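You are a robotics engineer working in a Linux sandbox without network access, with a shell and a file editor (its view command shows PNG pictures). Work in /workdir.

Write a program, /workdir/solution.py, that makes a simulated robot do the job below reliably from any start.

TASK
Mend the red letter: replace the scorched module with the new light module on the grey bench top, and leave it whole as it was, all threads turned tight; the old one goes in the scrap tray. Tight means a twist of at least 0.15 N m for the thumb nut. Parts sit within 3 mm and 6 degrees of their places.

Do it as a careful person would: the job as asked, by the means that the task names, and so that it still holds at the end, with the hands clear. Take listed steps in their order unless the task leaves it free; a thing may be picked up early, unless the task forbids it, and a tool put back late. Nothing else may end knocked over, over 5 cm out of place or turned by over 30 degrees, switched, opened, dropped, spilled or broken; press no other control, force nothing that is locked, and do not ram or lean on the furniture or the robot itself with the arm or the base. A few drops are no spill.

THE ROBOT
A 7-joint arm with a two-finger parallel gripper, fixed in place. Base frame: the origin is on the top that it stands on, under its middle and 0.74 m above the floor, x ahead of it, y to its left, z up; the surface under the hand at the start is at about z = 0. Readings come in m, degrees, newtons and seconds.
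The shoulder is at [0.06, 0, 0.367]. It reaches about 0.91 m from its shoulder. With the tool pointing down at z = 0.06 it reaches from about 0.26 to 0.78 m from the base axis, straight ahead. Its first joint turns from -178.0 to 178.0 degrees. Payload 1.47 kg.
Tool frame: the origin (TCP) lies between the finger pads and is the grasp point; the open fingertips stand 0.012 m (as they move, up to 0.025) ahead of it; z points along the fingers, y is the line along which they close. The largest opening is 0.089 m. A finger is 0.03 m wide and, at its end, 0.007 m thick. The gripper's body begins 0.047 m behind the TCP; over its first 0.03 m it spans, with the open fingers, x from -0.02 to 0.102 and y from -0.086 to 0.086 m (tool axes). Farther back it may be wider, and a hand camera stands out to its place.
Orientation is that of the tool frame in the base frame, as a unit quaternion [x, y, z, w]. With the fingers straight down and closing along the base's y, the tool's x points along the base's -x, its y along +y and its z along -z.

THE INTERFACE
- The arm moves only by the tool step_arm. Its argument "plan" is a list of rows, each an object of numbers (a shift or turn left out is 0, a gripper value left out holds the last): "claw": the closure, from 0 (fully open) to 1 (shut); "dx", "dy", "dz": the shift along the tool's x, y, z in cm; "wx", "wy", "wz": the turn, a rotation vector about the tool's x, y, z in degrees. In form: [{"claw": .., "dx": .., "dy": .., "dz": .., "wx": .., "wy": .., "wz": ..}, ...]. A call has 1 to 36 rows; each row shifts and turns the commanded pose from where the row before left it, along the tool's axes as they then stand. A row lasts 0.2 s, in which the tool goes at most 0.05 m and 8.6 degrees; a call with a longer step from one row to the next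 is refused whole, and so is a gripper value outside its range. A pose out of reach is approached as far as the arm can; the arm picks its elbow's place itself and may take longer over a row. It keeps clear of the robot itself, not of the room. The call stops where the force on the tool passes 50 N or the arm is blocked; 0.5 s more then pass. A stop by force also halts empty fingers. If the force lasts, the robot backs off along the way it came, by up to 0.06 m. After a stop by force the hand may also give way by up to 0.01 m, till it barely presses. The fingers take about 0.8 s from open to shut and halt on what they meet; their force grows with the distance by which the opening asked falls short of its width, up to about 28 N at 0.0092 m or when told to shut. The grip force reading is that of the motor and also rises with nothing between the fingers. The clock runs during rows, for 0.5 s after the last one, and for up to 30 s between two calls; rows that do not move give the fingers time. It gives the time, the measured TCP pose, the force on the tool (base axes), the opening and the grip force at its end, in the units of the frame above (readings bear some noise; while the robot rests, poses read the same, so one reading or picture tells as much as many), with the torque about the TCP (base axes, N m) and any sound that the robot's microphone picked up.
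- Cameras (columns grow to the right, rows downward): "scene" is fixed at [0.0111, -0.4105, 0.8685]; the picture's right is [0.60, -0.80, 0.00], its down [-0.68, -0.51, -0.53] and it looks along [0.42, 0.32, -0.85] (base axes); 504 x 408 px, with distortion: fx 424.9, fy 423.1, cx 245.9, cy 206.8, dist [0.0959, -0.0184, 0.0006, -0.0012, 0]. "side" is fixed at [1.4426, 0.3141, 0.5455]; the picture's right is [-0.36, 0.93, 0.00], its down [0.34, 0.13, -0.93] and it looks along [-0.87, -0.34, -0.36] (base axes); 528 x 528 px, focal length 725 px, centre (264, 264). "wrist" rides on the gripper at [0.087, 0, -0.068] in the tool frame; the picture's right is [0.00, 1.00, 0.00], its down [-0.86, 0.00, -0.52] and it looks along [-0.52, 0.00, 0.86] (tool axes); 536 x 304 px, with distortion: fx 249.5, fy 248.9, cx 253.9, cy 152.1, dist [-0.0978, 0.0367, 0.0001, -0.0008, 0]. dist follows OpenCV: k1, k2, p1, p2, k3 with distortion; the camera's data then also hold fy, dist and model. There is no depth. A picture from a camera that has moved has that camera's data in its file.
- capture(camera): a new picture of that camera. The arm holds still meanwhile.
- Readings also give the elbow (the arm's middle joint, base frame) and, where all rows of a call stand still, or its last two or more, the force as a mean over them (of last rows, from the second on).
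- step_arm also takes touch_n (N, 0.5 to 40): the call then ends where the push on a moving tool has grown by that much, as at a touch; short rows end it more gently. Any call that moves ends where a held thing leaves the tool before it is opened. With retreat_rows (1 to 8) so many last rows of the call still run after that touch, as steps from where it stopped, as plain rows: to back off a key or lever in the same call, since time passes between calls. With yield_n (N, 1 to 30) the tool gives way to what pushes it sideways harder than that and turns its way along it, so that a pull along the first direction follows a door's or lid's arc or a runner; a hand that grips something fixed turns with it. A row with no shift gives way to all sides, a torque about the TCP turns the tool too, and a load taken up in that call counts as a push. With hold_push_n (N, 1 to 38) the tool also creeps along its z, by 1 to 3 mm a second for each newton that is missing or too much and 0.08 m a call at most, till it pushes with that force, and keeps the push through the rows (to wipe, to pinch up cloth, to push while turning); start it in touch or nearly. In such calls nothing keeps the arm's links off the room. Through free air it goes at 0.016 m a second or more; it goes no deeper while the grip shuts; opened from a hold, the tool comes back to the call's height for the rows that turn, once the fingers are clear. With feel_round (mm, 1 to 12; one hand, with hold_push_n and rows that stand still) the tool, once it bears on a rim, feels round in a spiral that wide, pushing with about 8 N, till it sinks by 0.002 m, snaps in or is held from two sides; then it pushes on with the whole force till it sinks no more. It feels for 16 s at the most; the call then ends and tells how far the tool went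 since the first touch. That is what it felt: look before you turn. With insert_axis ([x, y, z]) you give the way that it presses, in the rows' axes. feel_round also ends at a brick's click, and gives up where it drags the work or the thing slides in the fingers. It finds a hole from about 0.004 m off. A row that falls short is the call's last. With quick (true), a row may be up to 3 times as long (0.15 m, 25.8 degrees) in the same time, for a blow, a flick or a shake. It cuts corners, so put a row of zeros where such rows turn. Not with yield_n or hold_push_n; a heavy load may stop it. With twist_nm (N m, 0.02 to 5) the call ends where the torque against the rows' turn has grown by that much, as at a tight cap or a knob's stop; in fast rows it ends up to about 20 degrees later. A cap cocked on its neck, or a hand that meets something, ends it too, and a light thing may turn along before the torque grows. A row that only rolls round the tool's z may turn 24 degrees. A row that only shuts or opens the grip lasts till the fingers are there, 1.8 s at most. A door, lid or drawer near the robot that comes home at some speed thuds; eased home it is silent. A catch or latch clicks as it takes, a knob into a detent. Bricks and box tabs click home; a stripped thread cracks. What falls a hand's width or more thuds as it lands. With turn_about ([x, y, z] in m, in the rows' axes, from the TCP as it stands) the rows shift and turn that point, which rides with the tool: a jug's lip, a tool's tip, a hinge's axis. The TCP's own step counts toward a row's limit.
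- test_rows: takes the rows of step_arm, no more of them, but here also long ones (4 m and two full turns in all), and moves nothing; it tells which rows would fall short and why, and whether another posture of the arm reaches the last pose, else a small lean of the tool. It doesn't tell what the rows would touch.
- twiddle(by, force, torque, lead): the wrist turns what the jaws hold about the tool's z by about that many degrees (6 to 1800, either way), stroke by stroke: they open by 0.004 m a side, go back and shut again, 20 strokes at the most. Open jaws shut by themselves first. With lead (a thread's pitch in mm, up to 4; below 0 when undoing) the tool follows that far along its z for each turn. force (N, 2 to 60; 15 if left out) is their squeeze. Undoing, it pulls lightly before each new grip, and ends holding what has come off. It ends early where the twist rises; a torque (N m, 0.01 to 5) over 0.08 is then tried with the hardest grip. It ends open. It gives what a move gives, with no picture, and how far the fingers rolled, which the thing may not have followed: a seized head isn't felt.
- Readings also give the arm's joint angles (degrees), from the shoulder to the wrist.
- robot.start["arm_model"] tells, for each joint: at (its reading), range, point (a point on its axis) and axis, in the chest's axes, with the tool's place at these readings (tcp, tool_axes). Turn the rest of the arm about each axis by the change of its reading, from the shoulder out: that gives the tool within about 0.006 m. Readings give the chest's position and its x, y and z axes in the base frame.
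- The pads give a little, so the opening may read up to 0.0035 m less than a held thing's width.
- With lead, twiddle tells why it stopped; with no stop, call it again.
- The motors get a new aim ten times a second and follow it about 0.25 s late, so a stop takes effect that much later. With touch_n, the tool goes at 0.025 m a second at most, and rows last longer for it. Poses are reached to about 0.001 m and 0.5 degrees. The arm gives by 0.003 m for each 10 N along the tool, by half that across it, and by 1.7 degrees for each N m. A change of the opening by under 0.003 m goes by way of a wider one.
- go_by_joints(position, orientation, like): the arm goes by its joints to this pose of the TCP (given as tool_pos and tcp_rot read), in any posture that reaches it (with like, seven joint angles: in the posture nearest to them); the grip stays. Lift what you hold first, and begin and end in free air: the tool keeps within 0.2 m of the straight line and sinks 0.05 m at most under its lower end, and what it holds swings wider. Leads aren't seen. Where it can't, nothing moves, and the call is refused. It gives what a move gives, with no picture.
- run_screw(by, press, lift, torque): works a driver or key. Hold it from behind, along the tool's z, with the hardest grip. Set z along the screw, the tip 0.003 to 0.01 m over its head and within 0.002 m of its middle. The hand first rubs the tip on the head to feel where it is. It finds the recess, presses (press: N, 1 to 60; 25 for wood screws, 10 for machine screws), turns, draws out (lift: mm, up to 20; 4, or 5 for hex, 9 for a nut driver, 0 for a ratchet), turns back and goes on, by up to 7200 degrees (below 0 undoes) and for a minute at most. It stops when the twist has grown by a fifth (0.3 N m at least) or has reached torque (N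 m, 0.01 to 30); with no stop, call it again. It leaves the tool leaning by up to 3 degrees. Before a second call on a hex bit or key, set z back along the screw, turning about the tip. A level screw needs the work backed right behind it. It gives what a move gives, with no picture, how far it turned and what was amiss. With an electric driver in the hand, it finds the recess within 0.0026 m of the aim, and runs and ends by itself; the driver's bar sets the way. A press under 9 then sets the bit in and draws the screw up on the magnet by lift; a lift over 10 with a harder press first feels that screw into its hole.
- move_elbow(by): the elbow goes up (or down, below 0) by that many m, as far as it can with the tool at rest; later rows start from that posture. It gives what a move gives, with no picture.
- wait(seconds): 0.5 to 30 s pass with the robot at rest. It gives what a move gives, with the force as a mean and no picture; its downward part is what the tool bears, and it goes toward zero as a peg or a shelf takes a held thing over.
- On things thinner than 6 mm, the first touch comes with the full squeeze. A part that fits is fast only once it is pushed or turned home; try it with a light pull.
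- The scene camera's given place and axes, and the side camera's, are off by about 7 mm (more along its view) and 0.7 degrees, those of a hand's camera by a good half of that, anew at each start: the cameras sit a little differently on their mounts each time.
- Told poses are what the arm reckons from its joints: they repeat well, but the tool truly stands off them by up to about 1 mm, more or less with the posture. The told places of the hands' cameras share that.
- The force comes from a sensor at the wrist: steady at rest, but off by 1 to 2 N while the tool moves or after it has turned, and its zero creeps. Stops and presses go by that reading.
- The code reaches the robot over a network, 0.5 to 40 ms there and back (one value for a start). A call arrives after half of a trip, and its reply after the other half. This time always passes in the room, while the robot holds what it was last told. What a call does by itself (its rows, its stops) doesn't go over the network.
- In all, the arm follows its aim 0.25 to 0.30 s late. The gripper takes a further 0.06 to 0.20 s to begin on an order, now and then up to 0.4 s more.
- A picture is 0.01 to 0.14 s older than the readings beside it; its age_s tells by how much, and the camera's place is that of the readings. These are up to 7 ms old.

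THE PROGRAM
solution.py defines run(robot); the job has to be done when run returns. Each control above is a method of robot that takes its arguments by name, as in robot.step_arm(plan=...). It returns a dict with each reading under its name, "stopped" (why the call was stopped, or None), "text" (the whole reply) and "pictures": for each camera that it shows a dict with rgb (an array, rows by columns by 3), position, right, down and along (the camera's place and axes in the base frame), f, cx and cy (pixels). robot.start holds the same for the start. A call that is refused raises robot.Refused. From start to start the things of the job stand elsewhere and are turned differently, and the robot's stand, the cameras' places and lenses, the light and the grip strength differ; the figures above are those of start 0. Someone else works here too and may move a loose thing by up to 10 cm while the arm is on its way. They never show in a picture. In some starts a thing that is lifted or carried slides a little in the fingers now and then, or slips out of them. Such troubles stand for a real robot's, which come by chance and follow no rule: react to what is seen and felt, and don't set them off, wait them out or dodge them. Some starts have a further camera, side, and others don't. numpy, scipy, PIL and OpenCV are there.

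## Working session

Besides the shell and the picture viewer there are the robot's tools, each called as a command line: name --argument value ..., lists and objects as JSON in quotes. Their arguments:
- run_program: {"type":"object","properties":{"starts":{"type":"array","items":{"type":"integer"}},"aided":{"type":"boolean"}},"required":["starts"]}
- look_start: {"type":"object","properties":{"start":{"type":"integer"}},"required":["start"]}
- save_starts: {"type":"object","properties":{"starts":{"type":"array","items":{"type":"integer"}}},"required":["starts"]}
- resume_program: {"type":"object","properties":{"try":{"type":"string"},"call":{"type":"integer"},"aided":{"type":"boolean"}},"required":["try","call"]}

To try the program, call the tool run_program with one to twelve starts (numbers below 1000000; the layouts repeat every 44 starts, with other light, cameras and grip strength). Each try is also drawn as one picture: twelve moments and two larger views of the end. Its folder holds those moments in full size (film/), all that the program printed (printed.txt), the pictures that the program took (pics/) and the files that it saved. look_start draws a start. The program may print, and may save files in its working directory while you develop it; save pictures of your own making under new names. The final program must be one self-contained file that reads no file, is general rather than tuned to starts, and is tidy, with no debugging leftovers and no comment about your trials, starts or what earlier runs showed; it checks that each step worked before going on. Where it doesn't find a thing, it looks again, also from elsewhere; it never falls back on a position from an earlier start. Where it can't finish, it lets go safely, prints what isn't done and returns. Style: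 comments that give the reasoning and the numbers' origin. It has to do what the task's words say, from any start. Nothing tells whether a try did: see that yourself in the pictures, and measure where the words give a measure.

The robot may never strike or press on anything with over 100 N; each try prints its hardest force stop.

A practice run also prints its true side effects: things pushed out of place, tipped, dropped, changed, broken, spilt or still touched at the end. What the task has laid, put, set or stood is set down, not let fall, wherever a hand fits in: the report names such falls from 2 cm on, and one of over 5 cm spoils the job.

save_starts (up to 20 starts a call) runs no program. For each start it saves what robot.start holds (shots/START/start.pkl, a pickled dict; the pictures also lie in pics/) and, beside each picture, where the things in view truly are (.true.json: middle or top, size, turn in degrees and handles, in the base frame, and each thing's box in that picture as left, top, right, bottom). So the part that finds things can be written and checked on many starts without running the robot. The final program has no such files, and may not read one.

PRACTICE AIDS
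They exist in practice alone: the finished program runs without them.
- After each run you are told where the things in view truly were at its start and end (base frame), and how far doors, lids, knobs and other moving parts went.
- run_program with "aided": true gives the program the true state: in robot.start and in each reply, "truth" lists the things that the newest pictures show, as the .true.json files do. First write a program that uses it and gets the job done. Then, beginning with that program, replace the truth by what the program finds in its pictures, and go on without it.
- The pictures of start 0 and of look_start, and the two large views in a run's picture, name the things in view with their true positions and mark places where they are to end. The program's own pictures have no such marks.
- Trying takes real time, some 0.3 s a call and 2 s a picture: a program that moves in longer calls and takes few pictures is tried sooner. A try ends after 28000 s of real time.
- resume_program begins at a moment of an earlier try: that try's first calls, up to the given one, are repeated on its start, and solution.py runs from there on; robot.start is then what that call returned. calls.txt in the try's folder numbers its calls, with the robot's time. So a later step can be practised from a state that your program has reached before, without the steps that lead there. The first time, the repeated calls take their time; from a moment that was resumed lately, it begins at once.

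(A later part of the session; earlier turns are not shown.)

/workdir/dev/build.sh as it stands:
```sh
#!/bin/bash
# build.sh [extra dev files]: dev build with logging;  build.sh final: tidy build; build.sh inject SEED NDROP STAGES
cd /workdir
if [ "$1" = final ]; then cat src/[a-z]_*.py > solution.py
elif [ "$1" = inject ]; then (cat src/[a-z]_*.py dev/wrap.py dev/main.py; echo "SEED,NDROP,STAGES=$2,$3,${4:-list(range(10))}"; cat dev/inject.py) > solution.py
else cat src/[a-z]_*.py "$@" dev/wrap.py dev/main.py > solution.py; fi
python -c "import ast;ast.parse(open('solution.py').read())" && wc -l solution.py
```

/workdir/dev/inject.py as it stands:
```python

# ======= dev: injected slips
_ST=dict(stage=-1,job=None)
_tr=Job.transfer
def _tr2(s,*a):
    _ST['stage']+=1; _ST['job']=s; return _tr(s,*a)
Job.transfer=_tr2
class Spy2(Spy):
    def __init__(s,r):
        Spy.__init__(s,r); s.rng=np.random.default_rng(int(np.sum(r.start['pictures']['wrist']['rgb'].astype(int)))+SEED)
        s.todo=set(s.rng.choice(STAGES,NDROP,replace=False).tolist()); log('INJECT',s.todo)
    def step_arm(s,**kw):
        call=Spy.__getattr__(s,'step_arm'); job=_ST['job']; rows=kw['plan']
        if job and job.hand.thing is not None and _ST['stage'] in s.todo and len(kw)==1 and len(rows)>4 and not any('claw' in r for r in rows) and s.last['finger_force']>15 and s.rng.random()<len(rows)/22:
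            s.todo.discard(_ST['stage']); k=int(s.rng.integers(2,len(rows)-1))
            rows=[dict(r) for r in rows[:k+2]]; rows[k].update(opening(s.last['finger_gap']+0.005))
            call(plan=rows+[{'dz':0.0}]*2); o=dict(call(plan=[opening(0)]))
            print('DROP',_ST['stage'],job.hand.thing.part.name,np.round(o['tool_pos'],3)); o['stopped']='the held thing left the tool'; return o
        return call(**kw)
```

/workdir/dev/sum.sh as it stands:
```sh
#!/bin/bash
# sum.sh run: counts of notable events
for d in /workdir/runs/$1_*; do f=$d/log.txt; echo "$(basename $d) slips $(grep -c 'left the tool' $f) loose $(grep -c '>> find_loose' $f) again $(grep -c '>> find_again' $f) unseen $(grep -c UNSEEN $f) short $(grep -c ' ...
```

View /tmp/sheet_036_start1001.png

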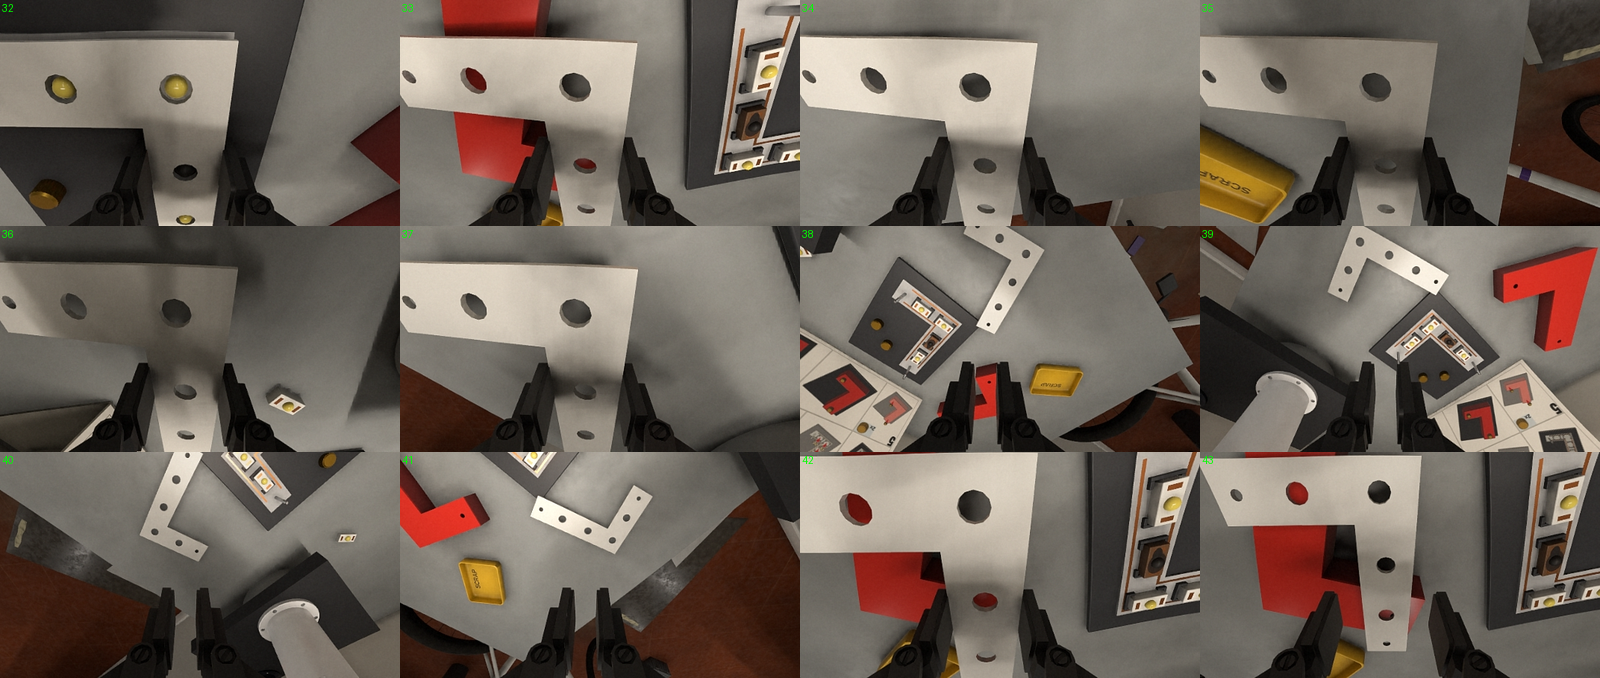

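View /tmp/sheet_036_start5026.png

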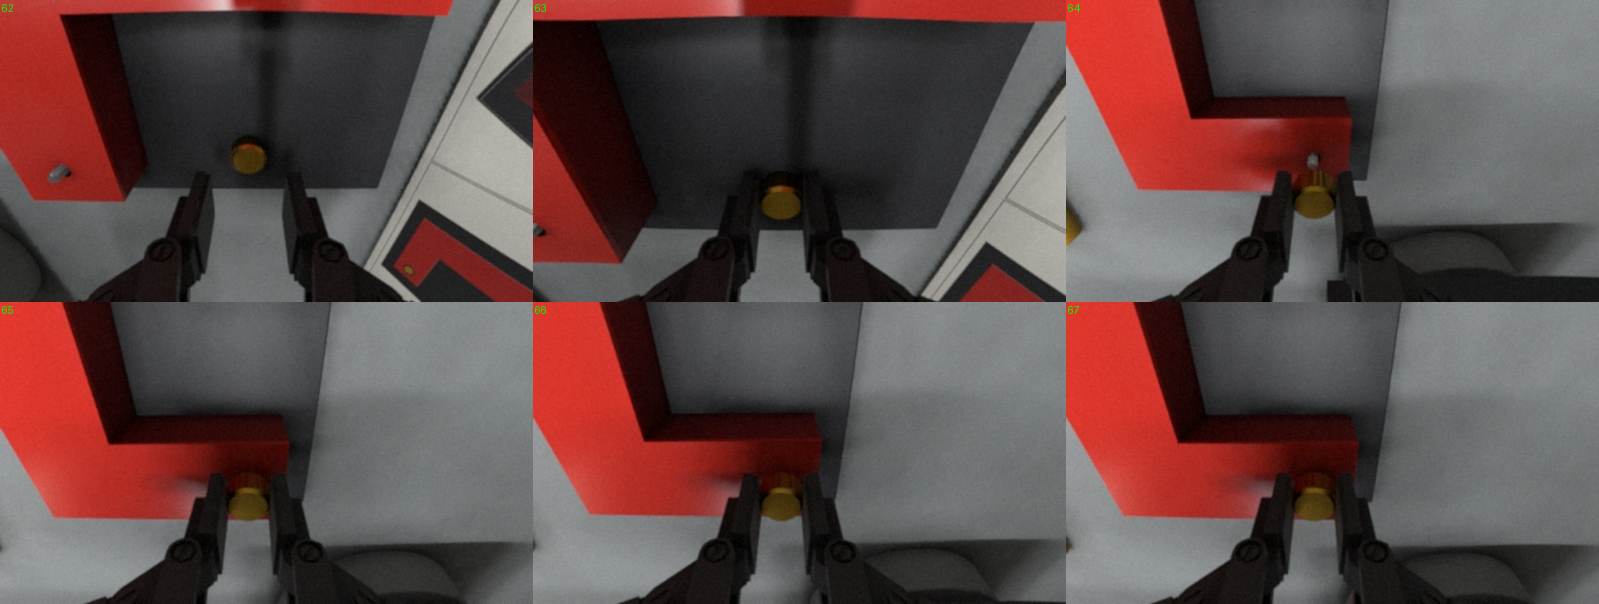

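```bash
cd /workdir && cat src/c_view.py; sed -n 150,200p src/b_parts.py
```

```text
# ---------------------------------------------------------------- measuring in pictures

class View:
    """A picture with its camera; a wrist picture also knows the tool and the fingers."""

    def __init__(self, picture, mount=np.eye(4), tool=None, gap=0.0):
        self.rgb = np.asarray(picture["rgb"], np.float32)
        self.smooth = cv2.GaussianBlur(self.rgb, (0, 0), 0.6)
        self.told = shift(*picture["position"])
        axes = np.column_stack([picture["right"], picture["down"], picture["along"]])
        self.told[:3, :3] = Rotation.from_matrix(axes).as_matrix()
        self.pose = self.told @ mount
        self.focal = np.array([picture["f"], picture.get("fy", picture["f"])])
        # The told centre counts from the picture's corner, OpenCV from the first pixel's middle.
        self.centre = np.array([picture["cx"], picture["cy"]]) - 0.5
        self.dist = np.asarray(picture.get("dist", np.zeros(5)), float)
        self.tool = tool
        self.robot_parts = [(STAND, np.eye(4))] + ([] if tool is None else [(finger_shape(gap), tool)])

    @property
    def eye(self):
        return self.pose[:3, 3]

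    def project(self, points):
        local = (np.asarray(points, float) - self.eye) @ self.pose[:3, :3]
        depth = np.maximum(local[..., 2], 1e-4)
        # Far outside the picture the lens polynomial would fold points back into it.
        x, y = np.clip(local[..., 0] / depth, -1.5, 1.5), np.clip(local[..., 1] / depth, -1.5, 1.5)
        k1, k2, p1, p2, k3 = self.dist
        r = x * x + y * y
        gain = 1 + r * (k1 + r * (k2 + r * k3))
        bent = np.stack([x * gain + 2 * p1 * x * y + p2 * (r + 2 * x * x),
                         y * gain + 2 * p2 * x * y + p1 * (r + 2 * y * y)], -1)
        return bent * self.focal + self.centre

    def shows(self, points, others=()):
        pixels = self.project(points)
        size = np.array(self.rgb.shape[1::-1])
        seen = ((pixels > 3) & (pixels < size - 4)).all(-1)
        for shape, pose in [*self.robot_parts, *others]:
            seen[seen] = ~shape.hides(pose, self.eye, points[seen], 0.0012)
        return seen

    def colours(self, pixels):
        grid = pixels.reshape(len(pixels), -1, 2).astype(np.float32)
        found = cv2.remap(self.smooth, grid, None, cv2.INTER_CUBIC, borderMode=cv2.BORDER_REPLICATE)
        return found.reshape(*pixels.shape[:-1], 3)

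    def rays_round(self, point, half, others):
        """The eye, direction and colour of rays that pass within half of a point, where nothing hides it."""
        towards = (point - self.eye) / norm(point - self.eye)
        square = level_grid((0, 0), half, half / 20, 0).reshape(-1, 3)
        points = point + Rotation.align_vectors([towards], [(0, 0, 1)])[0].apply(square)
        seen = self.shows(points - half * towards, others)
        return np.tile(self.eye, (seen.sum(), 1)), points[seen] - self.eye, self.colours(self.project(points))[seen]

    def match(self, shape, pose, reach, others=()):
        """Look for the picture's edge across each visible edge point, up to reach pixels off.

        Gives the points, how many pixels each moves across its edge per m along the base
        axes, and the distance to the picture's edge in pixels (nan where there is none).
        """
        points, tangents = shape.edges(apply(inv(pose), self.eye))
        points, tangents = apply(pose, points), tangents @ pose[:3, :3].T
        seen = self.shows(points, others) & ~shape.hides(pose, self.eye, points, -0.00002)
        points, tangents = points[seen], tangents[seen]
        if not len(points):
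            return points, points, np.zeros(0)
        pixels = self.project(points)
        slopes = np.stack([(self.project(points + 1e-5 * axis) - pixels) / 1e-5 for axis in np.eye(3)], -1)
        along = np.einsum("nij,nj->ni", slopes, tangents)
        along /= norm(along)[:, None] + 1e-9
        across = along[:, ::-1] * (1, -1)
        steps = np.arange(-reach - 1, reach + 1.1, 0.5)
        line = pixels[:, None] + steps[:, None] * across[:, None]
        profile = np.mean([self.colours(line + side * along[:, None]) for side in (-1, 0, 1)], axis=0)
        strength = norm(profile[:, 2:] - profile[:, :-2])
        before, here, after = strength[:, :-2], strength[:, 1:-1], strength[:, 2:]
        steps = steps[2:-2]
        # Grain makes slopes of about 2 grey levels a pixel. Of the steeper ones a near one is
        # preferred, since a part's own edge may run beside a stronger one.
        peaks = (here >= before) & (here > after) & (here > 4)
        merit = peaks * np.sqrt(here) * np.exp(-1.5 * (steps / reach) ** 2)
        best = np.arange(len(points)), merit.argmax(1)
        bend = np.minimum(before[best] - 2 * here[best] + after[best], -1e-6)
        misses = steps[best[1]] + 0.25 * (before[best] - after[best]) / bend
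        misses[merit[best] == 0] = np.nan
        return points, np.einsum("ni,nij->nj", across, slopes), misses


def weighted(rows, misses, reach):
    """Rows and right sides for least squares, with stray edges weighted down (Cauchy)."""
    found = ~np.isnan(misses)
    weights = 1 / np.sqrt(1 + (misses[found] / (0.25 * reach)) ** 2)
    return rows[found] * weights[:, None], misses[found] * weights


def motion_rows(points, slopes, origin):
    """How edge points move across their edges for a shift (m) and a turn (degrees) about origin."""
    return np.hstack([slopes, np.radians(np.cross(points - origin, slopes))])


# How far a guess may be off: along x, y, z (m) and about them (degrees).
FIXED = (1e-6, 1e-6, 1e-6, 1e-4, 1e-4, 1e-4)
UNTURNED = (0.02, 0.02, 1e-6, 1e-4, 1e-4, 1e-4)
LEVEL = (0.02, 0.02, 1e-6, 1e-4, 1e-4, 10)
FREE = (0.01, 0.01, 0.01, 10, 10, 10)


def fit(views, shape, guess, slack=LEVEL, reach=6, others=(), axes=np.eye(3), nudge=0):
    """The pose that lays the shape's edges on those in the views, and the share that then agree.

    The slack is meant along the given axes; others are the (shape, pose) of things in front.
    The search begins at the guess shifted by the nudge; what the views don't show stays as guessed.
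    """
    pose = changed(guess, nudge)
    prior = np.kron(np.eye(2), axes.T) / np.array(slack)[:, None]
    for span in np.maximum(2, np.round(reach * 0.8 ** np.arange(10))):
        rows, sides = [prior], [prior @ np.concatenate(change(pose, guess))]
        for view in views:
            points, slopes, misses = view.match(shape, pose, span, others)
            more_rows, more_sides = weighted(motion_rows(points, slopes, pose[:3, 3]), misses, span)
            rows.append(more_rows)
            sides.append(more_sides)
        step = np.linalg.lstsq(np.vstack(rows), np.concatenate(sides), rcond=None)[0]
        pose = changed(pose, step[:3], step[3:])
    # An edge agrees within the grain of the picture (0.7 pixels) and the error of the sizes (0.5 mm).
    agree = np.concatenate([np.abs(misses) < np.hypot(0.7, 0.0005 * norm(slopes))
                            for _, slopes, misses in (view.match(shape, pose, 3, others) for view in views)])
    return pose, agree.sum() / max(len(agree), 12)


def best(fits):
    return max(fits, key=lambda result: result[1], default=(None, 0))


def unless_beaten(expected, others):
    """The expected fit, unless another is clearly better."""
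    other = best(others)
    return other if other[1] > expected[1] + 0.1 else expected


def calibrate(views, things, mount):
    """How the wrist camera truly sits against its told place, from views of level things.

    Seen from other places and with the wrist rolled other ways, an error of the mount moves
    a thing differently in each view, so the mount and the things' poses can be told apart.
    """
    poses = [pose for _, pose in things]
    # The mount is stated to be off by about 4 mm and 0.4 degrees.
    prior = np.diag(1 / np.array([0.004] * 3 + [0.4] * 3 + list(LEVEL) * len(things)))
    for span in (9, 9, 7, 5, 4, 3, 2, 2, 2):
        rows, sides = [prior], [prior[:, :6] @ np.concatenate(change(mount, np.eye(4)))]
        for view in views:
            for i, (shape, _) in enumerate(things):
                others = [(things[k][0], poses[k]) for k in range(i)]
                points, slopes, misses = view.match(shape, poses[i], span, others)
                block = np.zeros((len(points), len(prior)))
                block[:, :6] = -motion_rows(points, slopes, view.eye) @ np.kron(np.eye(2), view.pose[:3, :3])
                block[:, 6 * i + 6:6 * i + 12] = motion_rows(points, slopes, poses[i][:3, 3])
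                more_rows, more_sides = weighted(block, misses, span)
                rows.append(more_rows)
                sides.append(more_sides)
        step = np.linalg.lstsq(np.vstack(rows), np.concatenate(sides), rcond=None)[0].reshape(-1, 6)
        mount = mount @ shift(*step[0, :3]) @ turn(*step[0, 3:])
        poses = [changed(pose, part[:3], part[3:]) for pose, part in zip(poses, step[1:])]
        for view in views:
            view.pose = view.told @ mount
    return mount, poses


def reading_error(views):
    """The steady level shift from the tool's readings to the wrist camera's told places, some 0.6 mm.

    It stays as it is when the wrist rolls, while the camera's own offset turns along.
    """
    rows = np.vstack([np.hstack([np.eye(3, 2), view.tool[:3, :3]]) for view in views])
    return np.linalg.lstsq(rows, np.concatenate([change(view.tool, view.told)[0] for view in views]), rcond=None)[0][:2]


    return shape


def module_shape(pads):
    """The upper face, with the copper pads at these places along it."""
    shape = Shape(0.002).loop(MODULE_OUTLINE, MODULE_HEIGHT).solid(MODULE_OUTLINE, 0, MODULE_HEIGHT)
    for x in pads:
        shape.loop(oblong(0.004, 0.010) + (x, 0), MODULE_HEIGHT)
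    return shape


def module_box():
    """All twelve edges, for a module that may lie any way up."""
    shape = Shape(0.002).block(MODULE_OUTLINE, 0, MODULE_HEIGHT)
    for foot, top in zip(lifted(MODULE_OUTLINE, 0), lifted(MODULE_OUTLINE, MODULE_HEIGHT)):
        shape.line(foot, top)
    return shape


MODULE_OUTLINE = oblong(MODULE_LENGTH, MODULE_WIDTH)
PLAQUE, PLATE, TRAY = plaque_shape(), plate_shape(), tray_shape()
SHELL = Shape(0.004).block(ell(SHELL_WIDTH), 0, SHELL_HEIGHT)
# Of the small parts only the upper face stands out in the hand's shadow.
MODULE, SOOTY_MODULE, MODULE_BOX = module_shape((-0.013, 0.013)), module_shape(()), module_box()
NUT = Shape(1).ring(0, 0, NUT_HEIGHT, NUT_FACE_RADIUS, 32).solid(oblong(NUT_WIDTH, NUT_WIDTH), 0, NUT_HEIGHT)


def tip_reach(gap):
    """How far the fingertips stand ahead of the TCP.

    They ride on links 0.055 long, which gives the stated 0.012 when open and 0.025 at most.
    """
    return np.sqrt(0.055 ** 2 - (gap / 2 - 0.009) ** 2) - 0.030


def finger_shape(gap):
    """The fingers and their knuckles in the tool's frame, as they block the wrist camera."""
    shape, tip = Shape(1), tip_reach(gap)
    for thick, short in ((0.009, 0), (0.014, 0.018), (0.035, 0.038)):
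        for side in (-1, 1):
            across = sorted((side * gap / 2, side * (gap / 2 + thick)))
            shape.solid(rectangle((-0.015, 0.015), across), -0.06, tip - short)
    return shape
```

```bash
cd /workdir && dev/build.sh && cat dev/wrap.py | head -90
```

```text
2282 solution.py

# ================= dev only
import pickle, time as _time, builtins as _b, traceback as _tb
np.set_printoptions(precision=2, suppress=True, linewidth=200)
_T0=_time.time(); _LOG=open('log.txt','w')
def log(*a): _b.print('%.0f'%(_time.time()-_T0),*a,file=_LOG,flush=True)
def ps(T): return 'None' if T is None else '(%.1f %.1f %.1f y%.1f t%.1f)'%(*(T[:3,3]*1000),yaw_of(T),min(tilt_of(T),180-tilt_of(T)))
class Spy:
    def __init__(s,r): s.r=r; s.start=r.start; s.Refused=r.Refused; s.n=0; s.truth=r.start.get('truth'); s.last=r.start
    def __getattr__(s,name):
        def call(**kw):
            try: o=getattr(s.r,name)(**kw)
            except s.Refused as e: log('REFUSED',name,str(e)[:300],np.round(kw.get('like',0)),np.round(kw.get('position',0),3)); raise
            s.n+=1
            if o.get('truth'): s.truth=o['truth']
            if name=='capture':
                d=dict(o['pictures'][kw['camera']]); d.update(truth=o.get('truth'),tool_p=s.last['tool_pos'],tool_R=Rotation.from_quat(s.last['tcp_rot']).as_matrix(),gap=s.last['finger_gap'],cam=kw['camera'])
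                pickle.dump(d,open('s_%04d.pkl'%s.n,'wb')); log('#%d cap'%s.n,kw['camera']); return o
            a={k:v for k,v in kw.items() if k not in('plan','orientation','position','like')}
            if 'plan' in kw: a['n']=len(kw['plan'])
            x={k:v for k,v in o.items() if v and k not in ('text','truth','pictures','stops so far','chest position','chest axes','elbow','joint angles','tcp_rot',"joints allow a turn about the tool's z of",'clock','tool_pos','ft_force','mean force','wrist_torque','finger_gap','finger_force') and not k.startswith('stopped in')}
            if 'tool_pos' in o and name!='test_rows':
                s.last=o; T=shift(*o['tool_pos']); T[:3,:3]=Rotation.from_quat(o['tcp_rot']).as_matrix()
                log('#%d'%s.n,name[:4],' '.join('%s=%s'%kv for kv in a.items()),'t%.0f'%o['clock'],ps(T),'F',o.get('mean force',o['ft_force']),'T',o['wrist_torque'],'g%.1f/%.0f'%(o['finger_gap']*1e3,o['finger_force']),'q',[int(round(q)) for q in o['joint angles']],str(x).replace('the commanded pose now lies on the row','')[:110] if x else '')
            else: log('#%d'%s.n,name,a,str(x)[:400])
            return o
        return call
    def true(s,name):
        return [flat(t['centre'][0],t['centre'][1],t['foot_top_z'][0],t['yaw']) for t in s.truth if t['name']==name and 'centre' in t]
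    def tr(s,*names):
        for t in s.truth or []:
            if 'centre' in t and any(n in t['name'] for n in names): log('   T',t['name'],t['centre'],t['yaw'],t['tilt'],t['foot_top_z'])
_fit=fit; _Q=0
def fit(views,shape,guess,*a,**k):
    p,q=_fit(views,shape,guess,*a,**k); _Q or log('   fit',[n for n,v in globals().items() if v is shape],ps(guess),'->',ps(p),'%.2f'%q); return p,q
def _trace(cls,name,fmt=None):
    f=getattr(cls,name)
    def g(self,*a,**k):
        if fmt is None: log('>>',name,*[x.part.name+ps(x.pose if x.seat is not None else None) if hasattr(x,'part') else x.name for x in a if hasattr(x,'part') or hasattr(x,'name')])
        t=_time.time(); r=f(self,*a,**k)
        if fmt is not None: log('  ',name,fmt(self,a,r),'%.1fs'%(_time.time()-t))
        return r
    setattr(cls,name,g)
_trace(Arm,'plan_rows',lambda s,a,r:'n%d cost %.2f worst %.2f opt %s'%(len(a[0]),*r[:3]))
_trace(Arm,'plan_joints',lambda s,a,r:'cost %.2f worst %.2f opt %d %s'%(*r[:3],np.round(r[4])))
_trace(Part,'search',lambda s,a,r:s.name+' '+' '.join('%.2f%s'%(x,ps(p)) for x,p in r[:3]))
_cal=calibrate
def calibrate(*a):
    m,p=_cal(*a); log('   mount',m[:3,3]*1e3,change(np.eye(4),m)[1],*map(ps,p)); pickle.dump(m,open('mount.pkl','wb')); return m,p

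_trace(Arm,'unwind')
```

run_program --starts '[1001,5026]' --aided true

```text
start 1001: the program ran to its end; ended at 941 s after 525 calls; force stops 0; side effects: none; picture: runs/037_start1001/film.png
truly, at the start (base frame, m): light module middle [0.063, -0.204, 0.008], turned -135.0 degrees; letter shell middle [0.306, -0.215, 0.03], turned 180.0 degrees; thumb nut middle [0.354, -0.297, 0.057], turned 180.0 degrees; thumb nut middle [0.252, -0.141, 0.057], turned 180.0 degrees; scrap tray top [0.657, -0.084, 0.004], turned -144.0 degrees; scrap tray middle [0.657, -0.084, 0.013], turned -144.0 degrees; letter plaque middle [0.307, -0.215, 0.03], turned 180.0 degrees
truly, at the end (base frame, m): light module middle [0.352, -0.198, 0.021], turned 90.0 degrees; letter shell middle [0.305, -0.216, 0.03], turned -180.0 degrees; thumb nut middle [0.353, -0.298, 0.057], turned 177.0 degrees; thumb nut middle [0.251, -0.142, 0.057], turned 168.0 degrees; scorched module middle [0.655, -0.086, 0.012], turned 37.0 degrees; scrap tray top [0.657, -0.084, 0.004], turned -144.0 degrees; letter plaque middle [0.307, -0.216, 0.03], turned -180.0 degrees; leaflet middle [0.233, -0.484, 0.133], turned 178.0 degrees; scrap tray middle [0.657, -0.084, 0.013], turned -144.0 degrees
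The letter is mended.

start 5026: the program ran to its end; ended at 760 s after 432 calls; force stops 0; side effects: none; picture: runs/037_start5026/film.png
truly, at the start (base frame, m): light module middle [0.001, -0.393, 0.008], turned 91.0 degrees; letter shell middle [0.206, -0.315, 0.03], turned 180.0 degrees; thumb nut middle [0.254, -0.397, 0.057], turned 180.0 degrees; thumb nut middle [0.152, -0.241, 0.057], turned 180.0 degrees; scrap tray top [0.472, -0.15, 0.004], turned 177.0 degrees; scrap tray middle [0.472, -0.15, 0.013], turned 177.0 degrees; letter plaque middle [0.207, -0.315, 0.03], turned 180.0 degrees
truly, at the end (base frame, m): light module middle [0.251, -0.296, 0.021], turned 91.0 degrees; letter shell middle [0.203, -0.314, 0.03], turned -179.0 degrees; thumb nut middle [0.252, -0.396, 0.057], turned 75.0 degrees; thumb nut middle [0.149, -0.241, 0.057], turned 75.0 degrees; scorched module middle [0.472, -0.153, 0.012], turned -123.0 degrees; scrap tray top [0.472, -0.15, 0.004], turned 177.0 degrees; letter plaque middle [0.205, -0.314, 0.03], turned -179.0 degrees; leaflet middle [0.178, -0.567, 0.133], turned 177.0 degrees; scrap tray middle [0.472, -0.15, 0.013], turned 177.0 degrees
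The letter is mended.
```

```bash
cd /workdir; ls runs | tail -4; wc -l solution.py dev/solution_final_candidate.py; dev/sum.sh 037 | cut -c1-200; awk '/>> take_off_plate/{p=1} />> scrap_old_module/{p=0} p' runs/037_start1001/log.txt | sed -e 's/ q \[[^]]*\]//' -e 's/, /,/g' | cut -c1-190 | head -70; cat dev/main.py
```

```text
036_start8023
036_start9037
037_start1001
037_start5026
  2282 solution.py
  2197 dev/solution_final_candidate.py
  4479 total
037_start1001 slips 1 loose 2 again 0 unseen 0 short 0 refused 0 fetch 11 insert 5 rub 1 heard  maxF 6
037_start5026 slips 0 loose 0 again 0 unseen 0 short 0 refused 0 fetch 10 insert 5 rub 2 heard  maxF 8
582 >> take_off_plate
582 >> sight_letter
583 #247 step n=4 t463 (577.7 -280.2 104.8 y60.1 t0.1) F [0.0,0.19,0.18] T [-0.01,0.02,-0.01] g70.4/0 
583    plan_rows n24 cost 0.09 worst 0.00 opt 0 0.4s
585 #248 step n=11 t466 (304.7 -215.6 169.9 y60.1 t0.4) F [-0.36,0.37,0.12] T [-0.01,0.05,0.0] g70.4/0 
586 #249 cap wrist
586    search reflector plate 0.74(304.4 -214.9 24.0 y-178.2 t0.0) 0.49(399.4 -464.9 24.0 y178.5 t0.0) 0.38(399.4 -314.9 24.0 y-3.0 t0.0) 0.2s
586    fit ['PLATE'] (304.4 -214.9 24.0 y-178.2 t0.0) -> (304.7 -215.9 24.0 y-179.9 t0.0) 0.99
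586    fit ['PLATE'] (399.4 -314.9 24.0 y-3.0 t0.0) -> (400.8 -317.4 24.0 y-0.0 t0.0) 0.43
586    fit ['PLAQUE'] (304.4 -214.9 0.0 y-179.8 t0.0) -> (304.8 -215.7 -0.0 y-179.8 t0.0) 0.97
586    fit ['PLAQUE'] (304.7 -215.9 0.0 y-179.9 t0.0) -> (304.8 -215.7 -0.0 y-179.8 t0.0) 0.97
586    fit ['PLAQUE'] (400.8 -317.4 0.0 y-0.0 t0.0) -> (400.1 -321.2 -0.0 y-0.7 t0.0) 0.15
586 >> transfer reflector plate(304.8 -215.7 24.0 y-179.8 t0.0) red shell(524.5 -275.4 0.0 y150.1 t0.0)
586 >> fetch reflector plate(304.8 -215.7 24.0 y-179.8 t0.0)
586 >> pick reflector plate(304.8 -215.7 24.0 y-179.8 t0.0)
586 >> grasp reflector plate(304.8 -215.7 24.0 y-179.8 t0.0)
587 #250 step n=1 t467 (304.7 -215.7 169.9 y60.1 t0.4) F [0.26,0.16,-0.17] T [-0.02,0.04,0.0] g58.3/0 
588    plan_rows n104 cost 0.07 worst 0.00 opt 0 1.1s
590 #251 step n=9 t471 (353.0 -193.1 79.2 y90.2 t0.3) F [0.17,0.03,-0.51] T [-0.03,-0.03,-0.01] g58.3/0 
590 #252 test_rows {'n': 2} {}
590 #253 cap wrist
591    confirm reflector plate (304.8 -215.7 24.0 y-179.8 t0.0) -> (304.9 -215.8 24.0 y-179.8 t0.0) share 1.00 
591 #254 step n=3 t472 (353.2 -192.8 74.9 y90.2 t0.3) F [0.07,0.22,-0.4] T [-0.03,0.02,-0.01] g58.3/0 
592 #255 step touch_n=4 n=9 t474 (353.0 -192.7 39.0 y90.3 t0.4) F [0.2,-0.2,0.0] T [0.04,0.03,0.0] g58.3/0 
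592 >> shut_on
595 #256 step n=1 t476 (353.0 -192.8 39.0 y90.3 t0.3) F [0.07,-0.04,0.11] T [0.0,0.0,0.0] g43.7/16 
599 #257 step n=1 t477 (353.0 -192.8 39.1 y90.3 t0.3) F [0.01,-0.12,0.17] T [0.02,0.01,0.01] g43.7/28 
600 #258 cap wrist
600    confirm reflector plate (304.9 -215.8 24.0 y-179.8 t0.0) -> (304.4 -215.6 24.0 y-179.9 t0.0) share 0.99 
603 #259 step n=10 t480 (353.4 -193.0 79.1 y90.3 t0.3) F [0.02,0.05,-0.63] T [0.0,0.02,-0.02] g43.7/28 
603 >> set_down red shell(524.5 -275.4 0.0 y150.1 t0.0)
603 >> bring red shell(524.5 -275.4 0.0 y150.1 t0.0)
604 #260 step n=5 t481 (353.2 -193.1 135.7 y90.2 t0.3) F [-0.15,-0.03,-0.54] T [0.0,0.0,0.0] g43.7/27 
604    plan_rows n1 cost 0.27 worst 0.00 opt 0 0.1s
609 #261 step n=29 t488 (505.7 -250.2 95.4 y-104.4 t0.6) F [0.04,-0.17,-1.2] T [0.01,0.01,-0.01] g43.7/27 
609 #262 test_rows {'n': 2} {}
610 #263 cap wrist
610    held reflector plate moved [-0.   0.4 -0.4] [ 0.  -0.1 -0. ] share 1.00 (557.5 -239.5 80.9 y-14.6 t0.4) true (558.0 -239.0 79.0 y-14.0 t0.0)
610    confirm red shell (524.5 -275.4 0.0 y150.1 t0.0) -> (525.1 -275.1 0.0 y150.1 t0.0) share 1.00 
611 #264 step n=3 t489 (506.6 -250.6 84.7 y-104.8 t0.3) F [0.22,0.0,-1.13] T [0.0,0.02,-0.01] g43.7/27 
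612 #265 step touch_n=3 n=7 t491 (506.4 -250.7 59.8 y-104.8 t0.3) F [0.1,0.0,-0.5] T [0.02,0.02,0.01] g43.7/28 
614 #266 step touch_n=2 n=13 t493 (506.4 -250.6 55.5 y-104.8 t0.4) F [-0.1,0.0,0.3] T [0.03,-0.02,-0.02] g43.7/27 {'stopped': "stopped in row 7: the force on the tool changed by as much as w
614 >> release red shell(525.1 -275.1 0.0 y150.1 t0.0)
615 #267 step n=1 t494 (506.8 -251.5 55.5 y-104.8 t0.4) F [-0.09,0.04,0.14] T [0.01,-0.02,0.0] g57.7/0 
615 #268 step n=5 t496 (506.9 -251.3 95.4 y-105.0 t0.3) F [-0.2,0.15,0.2] T [-0.03,-0.02,0.0] g57.7/0 
616 #269 cap wrist
616    confirm red shell (525.1 -275.1 0.0 y150.1 t0.0) -> (524.8 -275.3 0.0 y150.2 t0.0) share 0.95 
616    confirm reflector plate (557.9 -240.6 40.0 y-14.8 t0.0) -> (558.7 -241.1 40.0 y-15.0 t0.0) share 1.00 
for _c in (Job,Hand,Eyes):
    for _n in [n for n,v in vars(_c).items() if type(v).__name__=='function' and not n.startswith('_') and n not in ('on_stud','height_over','look_down','clearance','tool_for','steps','new_grip','confirm','still_there','places_aside','check_hold','open_up','with_room','take_over','places_round')]: _trace(_c,_n)
_run=run
def print(*a): log('PRINT',*a); _b.print(*a)
_blobs=blobs
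def blobs(v,m,*a):
    r=_blobs(v,m,*a); log('   blobs',m.__name__,*[np.round(x*1e3) for x in r[:6]]); return r
def _fp(f):
    def g(v,point,solids):
        global _Q; _Q=1; r=f(v,point,solids); _Q=0; log('   fallen',len(v),np.round(point*1e3),ps(r[0]),'tilt %.0f share %.2f'%(tilt_of(r[0]),r[1])); return r
    return g
SIGNS={k:(c,_fp(f)) for k,(c,f) in SIGNS.items()}
_fl=Eyes.find_loose
def _fl2(s,thing):
    pickle.dump(([([n for n,v in globals().items() if v is sh][0],p) for sh,p in s.scene.solids(thing)],thing.part.name,thing.pose),open('loose_%04d.pkl'%s.arm.robot.n,'wb'))
    _fl(s,thing); log('   FOUND',thing.part.name,ps(thing.pose),'tilt %.0f'%tilt_of(thing.pose),'mid',apply(thing.pose,thing.part.middle)*1e3); s.arm.robot.tr(thing.part.name.replace('red ',''))
Eyes.find_loose=_fl2
_ch=Hand.check_hold
def _ch2(s):
    global _Q; _Q=1; a=s.thing.seat
    try: v=_ch(s)
    finally: _Q=0
    r=s.arm.robot; t=[x for x in r.true(s.thing.part.name.replace('red ','letter ')) if apart(x,s.thing.pose)<0.02] if r.truth else []
    log('   held',s.thing.part.name,'moved',*[np.round(x*k,1) for x,k in zip(change(a,s.thing.seat),(1e3,1))],'share %.2f'%_fit([v],s.thing.part.shape,s.thing.pose,FIXED,2)[1],ps(s.thing.pose),'true',*map(ps,t)); return v
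Hand.check_hold=_ch2
_cf=Eyes.confirm
def _cf2(s,v,t):
    global _Q; _Q=1; a=t.pose; r=_cf(s,v,t); _Q=0
    log('   confirm',t.part.name,ps(a),'->',ps(t.pose),'share %.2f'%_fit([v],t.part.shape,t.pose,LEVEL if not r else FIXED,6 if not r else 2,s.scene.solids(t))[1],'' if r else 'UNSEEN'); return r
Eyes.confirm=_cf2
def run(robot):
    try: _run(globals().get('Spy2',Spy)(robot))
    except Exception: log(_tb.format_exc()); _b.print(_tb.format_exc()[-300:])
    log('END')
```

```bash
cd /workdir && sed -n 1,149p src/b_parts.py; sed -n 1,22p src/h_hand.py; sed -n 28,57p src/g_eyes.py; sed -n 145,185p src/g_eyes.py
```

```text
# ---------------------------------------------------------------- the parts
# Sizes are measured on the parts. The letter's frame has its origin on the bench
# under the middle of the shell, x along the foot of the L and y up its stem.
# Each loose part has its origin in the middle of its underside.

# The middle lines of the L's two strokes meet here, and end as far on the other side of the origin.
BEND = (-0.048, -0.074)
PLAQUE_TOP = 0.010
PLAQUE_X, PLAQUE_Y = (-0.1038, 0.1004), (-0.125, 0.125)
BOARD_WIDTH, BOARD_TOP = 0.048, 0.013
# The edges of the board's two copper tracks, from the middle of the L's strokes.
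TRACK_EDGES = (-0.0185, -0.0155, 0.0155, 0.0185)
STUDS = ((-0.048, 0.0824), (0.054, -0.074))
STUD_RADIUS, STUD_TOP = 0.003, 0.059
# Cradles: x, y and the direction of the long side.
CRADLES = ((-0.048, 0.038, 90), (-0.048, -0.018, 90), (-0.044, -0.074, 0), (0.011, -0.074, 0))
CRADLE_TOP = 0.017
MODULE_LENGTH, MODULE_WIDTH, MODULE_HEIGHT = 0.036, 0.018, 0.011
PLATE_SEAT, PLATE_WIDTH, PLATE_HEIGHT = 0.024, 0.044, 0.004
LENS_RADIUS, LENS_HOLE_RADIUS = 0.0055, 0.0075
SHELL_WIDTH, SHELL_HEIGHT = 0.056, 0.040
SHELL_TOP = PLAQUE_TOP + SHELL_HEIGHT
NUT_WIDTH, NUT_HEIGHT, NUT_FACE_RADIUS = 0.023, 0.014, 0.0095
TRAY_LENGTH, TRAY_WIDTH, TRAY_HEIGHT, TRAY_FLOOR = 0.120, 0.090, 0.025, 0.004


def ell(width):
    """The outline of the L with strokes of this width."""
    (x, y), h = BEND, width / 2
    return np.array([(x - h, y - h), (h - x, y - h), (h - x, y + h),
                     (x + h, y + h), (x + h, h - y), (x - h, h - y)])


def rectangle(xs, ys):
    return np.array([(xs[0], ys[0]), (xs[1], ys[0]), (xs[1], ys[1]), (xs[0], ys[1])])


def oblong(length, width):
    return rectangle((-length / 2, length / 2), (-width / 2, width / 2))


def circle(x, y, radius, count=24):
    angles = np.linspace(0, 2 * np.pi, count, endpoint=False)
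    return np.column_stack([x + radius * np.cos(angles), y + radius * np.sin(angles)])


def lifted(outline, z):
    return np.column_stack([outline, np.full(len(outline), z)])


class Shape:
    """A part as points on its edges, with the boxes that hide what is behind them."""

    def __init__(self, spacing):
        self.spacing = spacing
        self.points, self.tangents = np.zeros((0, 3)), np.zeros((0, 3))
        self.boxes, self.posts = [], []

    def add(self, points, tangents):
        self.points = np.vstack([self.points, points])
        self.tangents = np.vstack([self.tangents, np.broadcast_to(tangents, points.shape)])
        return self

    def line(self, a, b):
        length = norm(b - a)
        count = max(1, int(length / self.spacing))
        return self.add(a + np.outer((np.arange(count) + 1) / (count + 1), b - a), (b - a) / length)

    def loop(self, outline, z):
        corners = lifted(outline, z)
        for a, b in zip(corners, np.roll(corners, -1, axis=0)):
            self.line(a, b)
        return self

    def ring(self, x, y, z, radius, count=16):
        spokes = circle(0, 0, 1, count)
        return self.add(lifted(spokes * radius + (x, y), z), lifted(spokes[:, ::-1] * (-1, 1), 0))

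    def post(self, x, y, radius, low, high, count=6):
        """An upright cylinder, whose two edges depend on where it is seen from."""
        self.posts.append((np.array([x, y]), radius, np.linspace(low, high, count)))
        return self

    def solid(self, outline, low, high):
        """A rectangle as one box, or the L as its foot and its stem."""
        for far in (2, 4) if len(outline) == 6 else (2,):
            self.boxes.append((np.append(outline[0], low), np.append(outline[far], high)))
        return self

    def block(self, outline, low, high):
        return self.loop(outline, low).loop(outline, high).solid(outline, low, high)

    def edges(self, eye):
        points, tangents = [self.points], [self.tangents]
        for middle, radius, heights in self.posts:
            away = eye[:2] - middle
            half = np.arccos(min(1.0, radius / norm(away)))
            for angle in np.arctan2(away[1], away[0]) + np.array([-half, half]):
                foot = middle + radius * np.array([np.cos(angle), np.sin(angle)])
                points.append([(*foot, z) for z in heights])
                tangents.append([(0, 0, 1)] * len(heights))
        return np.vstack(points), np.vstack(tangents)

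    def distance(self, pose, points):
        """How far points are from the boxes; below 0 inside one."""
        points = apply(inv(pose), points)
        beyond = [np.maximum(low - points, points - high) for low, high in self.boxes]
        return np.min([norm(np.maximum(b, 0)) + np.minimum(b.max(-1), 0) for b in beyond], axis=0)

    def hides(self, pose, eye, points, grow):
        """Which points can't be seen from the eye, with the boxes grown by that much."""
        back = inv(pose)
        eye, points = apply(back, eye), apply(back, points)
        rays = points - eye + 1e-12
        hidden = np.zeros(points.shape[:-1], bool)
        for low, high in self.boxes:
            a, b = (low - grow - eye) / rays, (high + grow - eye) / rays
            enter, leave = np.minimum(a, b).max(-1), np.maximum(a, b).min(-1)
            hidden |= (enter < leave) & (enter < 1) & (leave > 0)
        return hidden


def plaque_shape():
    """The plaque with its circuit board and studs."""
    shape = Shape(0.006).block(rectangle(PLAQUE_X, PLAQUE_Y), 0, PLAQUE_TOP)
    shape.loop(ell(BOARD_WIDTH), BOARD_TOP).solid(ell(BOARD_WIDTH), PLAQUE_TOP, BOARD_TOP)
    for x, y in np.add.outer(TRACK_EDGES, BEND):
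        bend, *ends = lifted([(x, y), (x, -BEND[1]), (-BEND[0], y)], BOARD_TOP)
        shape.line(bend, ends[0]).line(bend, ends[1])
    for x, y in STUDS:
        shape.post(x, y, STUD_RADIUS, PLATE_SEAT + 0.008, STUD_TOP - 0.003)
        # The box lies just within the stud, so that it doesn't hide the stud's own edges.
        shape.solid(oblong(1.4 * STUD_RADIUS, 1.4 * STUD_RADIUS) + (x, y), BOARD_TOP, STUD_TOP)
    return shape


def plate_shape():
    shape = Shape(0.004).loop(ell(PLATE_WIDTH), PLATE_HEIGHT).solid(ell(PLATE_WIDTH), 0, PLATE_HEIGHT)
    for x, y, _ in CRADLES:
        shape.ring(x, y, PLATE_HEIGHT, LENS_HOLE_RADIUS, 12)
    return shape


def tray_shape():
    outline, x, y = oblong(TRAY_LENGTH, TRAY_WIDTH), TRAY_LENGTH / 2, TRAY_WIDTH / 2
    shape = Shape(0.008).loop(outline, TRAY_HEIGHT).solid(outline, 0, TRAY_FLOOR)
    for side in (-1, 1):
        shape.solid(oblong(TRAY_FLOOR, TRAY_WIDTH) + (side * (x - TRAY_FLOOR / 2), 0), 0, TRAY_HEIGHT)
        shape.solid(oblong(TRAY_LENGTH, TRAY_FLOOR) + (0, side * (y - TRAY_FLOOR / 2)), 0, TRAY_HEIGHT)
# ---------------------------------------------------------------- grips

# The fingers come down this much wider than what they are to hold; in a tight spot, only by the second figure.
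LEEWAY, LEAST_LEEWAY = 0.014, 0.006
# The tool's pose in a part's frame, the width held, the cost of choosing it, and the roll to be made there.
Grip = namedtuple("Grip", "pose width cost sweep leeway", defaults=(0, 0, LEEWAY))
# The look before a grip is taken from this far back, where the fingers don't hide the thing.
HOVER = 0.04
# Leans about the closing line. Leaning further towards the camera (below 0), the camera meets the bench.
LEANS = (-28, -16, 0, 16, 28, 40, 50)
# Between flat fingers a thing can slide along the tool's x and z, and turn about its y. For a small thing,
# one picture can't tell these apart, so what is seen is put down to the slide that its weight makes.
IN_FINGERS, DOWN_FINGERS = (0.01, 0.0005, 0.005, 0.5, 10, 0.5), (1e-6, 0.0005, 0.005, 1e-4, 1e-4, 0.5)


def upright_grip(x, y, tips, yaw, width, cost=0.0, sweep=0):
    """A grip from above, with the fingertips that high over the part's underside."""
    return Grip(down(x, y, tips + tip_reach(width), yaw), width, cost, sweep)


def ell_grips(tips, width, cost=0):
    """Grips across the strokes of the L.
    """The things of the job, as they were last seen or left."""

    def __init__(self):
        self.letter, self.tray, self.new_module = Thing(LETTER), Thing(SCRAP_TRAY), Thing(LIGHT_MODULE)
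        self.modules = [Thing(LIGHT_MODULE, self.letter, flat(x, y, BOARD_TOP, yaw)) for x, y, yaw in CRADLES]
        self.plate = Thing(REFLECTOR, self.letter, shift(z=PLATE_SEAT))
        self.shell = Thing(RED_SHELL, self.letter, shift(z=PLAQUE_TOP))
        self.nuts = [Thing(THUMB_NUT, self.letter, shift(*stud, SHELL_TOP)) for stud in STUDS]
        self.bench = self.walls = None

    def room(self, points):
        """How far points are from walls and tall things; until the bench is mapped, one may stand anywhere."""
        tall = points[..., 2] - Bench.TALL if self.bench is None else self.bench.distance(points)
        return tall if self.walls is None else np.minimum(tall, self.walls.distance(points))

    def solids(self, but):
        """The (shape, pose) of all other things whose places are known."""
        things = [self.letter, self.tray, self.new_module, *self.modules, self.plate, self.shell, *self.nuts]
        return [(thing.part.shape, thing.pose) for thing in things if thing is not but and thing.seat is not None]

    def distance(self, points, but):
        """How far points are from the bench and from all other things."""
        return distance_from(self.solids(but), points)

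    def bears(self, thing, pose):
        """Whether a small thing at that pose would rest on something, neither floating nor sunk in."""
        middle, *rest = self.distance(apply(pose, [thing.part.middle, (0, 0, 0), *thing.part.corners]), thing)
        # A nut may have a stud in its middle, and an overturned module rests on its lens.
        return middle > -STUD_RADIUS and -0.005 < min(rest) < LENS_RADIUS + 0.002

    def survey(self):
        """Find the letter, map the bench, and learn how the wrist camera sits."""
        self.arm.move(at_least(self.arm.pose, SURVEY_HEIGHT))
        for guess in self.letter_candidates():
            for _ in range(3):
                view = self.look_down(guess[:3, 3], SURVEY_HEIGHT)
                # Until the camera's mount is known, the shell may seem tilted and too high or too low.
                pose, share = best(fit([view], SHELL, hit, FREE)
                                   for _, hit in RED_SHELL.search(view, guess[:3, 3], 0.35, 2))
                if share < AGREES:
                    break
                if self.calibrate_on(flat(*pose[:2, 3], PLAQUE_TOP, yaw_of(pose))):
                    return
        raise Trouble("the red letter wasn't found")

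    def take_overview(self):
        self.overview = [self.look_down(self.scene.letter.pose[:3, 3], SURVEY_HEIGHT, roll)
                         for roll in (-135, -45, 45, 135)]

    def map_bench(self):
        self.scene.bench = Bench(self.overview, self.scene.letter.pose, self.scene.walls)

    def calibrate_on(self, shell):
        """Come closer by stages, so that each stage's guess is within a few pixels."""
        letter = self.scene.letter
        letter.pose, self.scene.walls = at_height(shell, 0), Walls(shell)
        self.take_overview()
        views, before = list(self.overview), self.arm.mount
        for z, stations in ((SURVEY_HEIGHT, ()), (0.19, ((120, 0.07), (40, -0.08), (-40, 0.08), (-120, -0.07))),
                            (0.12, ((-100, 0), (0, 0), (100, 0)))):
            views += [self.look_down(letter.pose[:3, 3], z, *station) for station in stations]
            self.arm.mount, (shell, letter.pose) = calibrate(views, [(SHELL, shell), (PLAQUE, letter.pose)],
                                                             self.arm.mount)
            if min(fit([view], SHELL, shell, FIXED, 2)[1] for view in views) < 0.4:
                # The views don't agree: the letter has been moved meanwhile.
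                self.arm.mount = before
                return False
            self.map_bench()
        self.arm.correction = shift(*reading_error(views))
        return True
```

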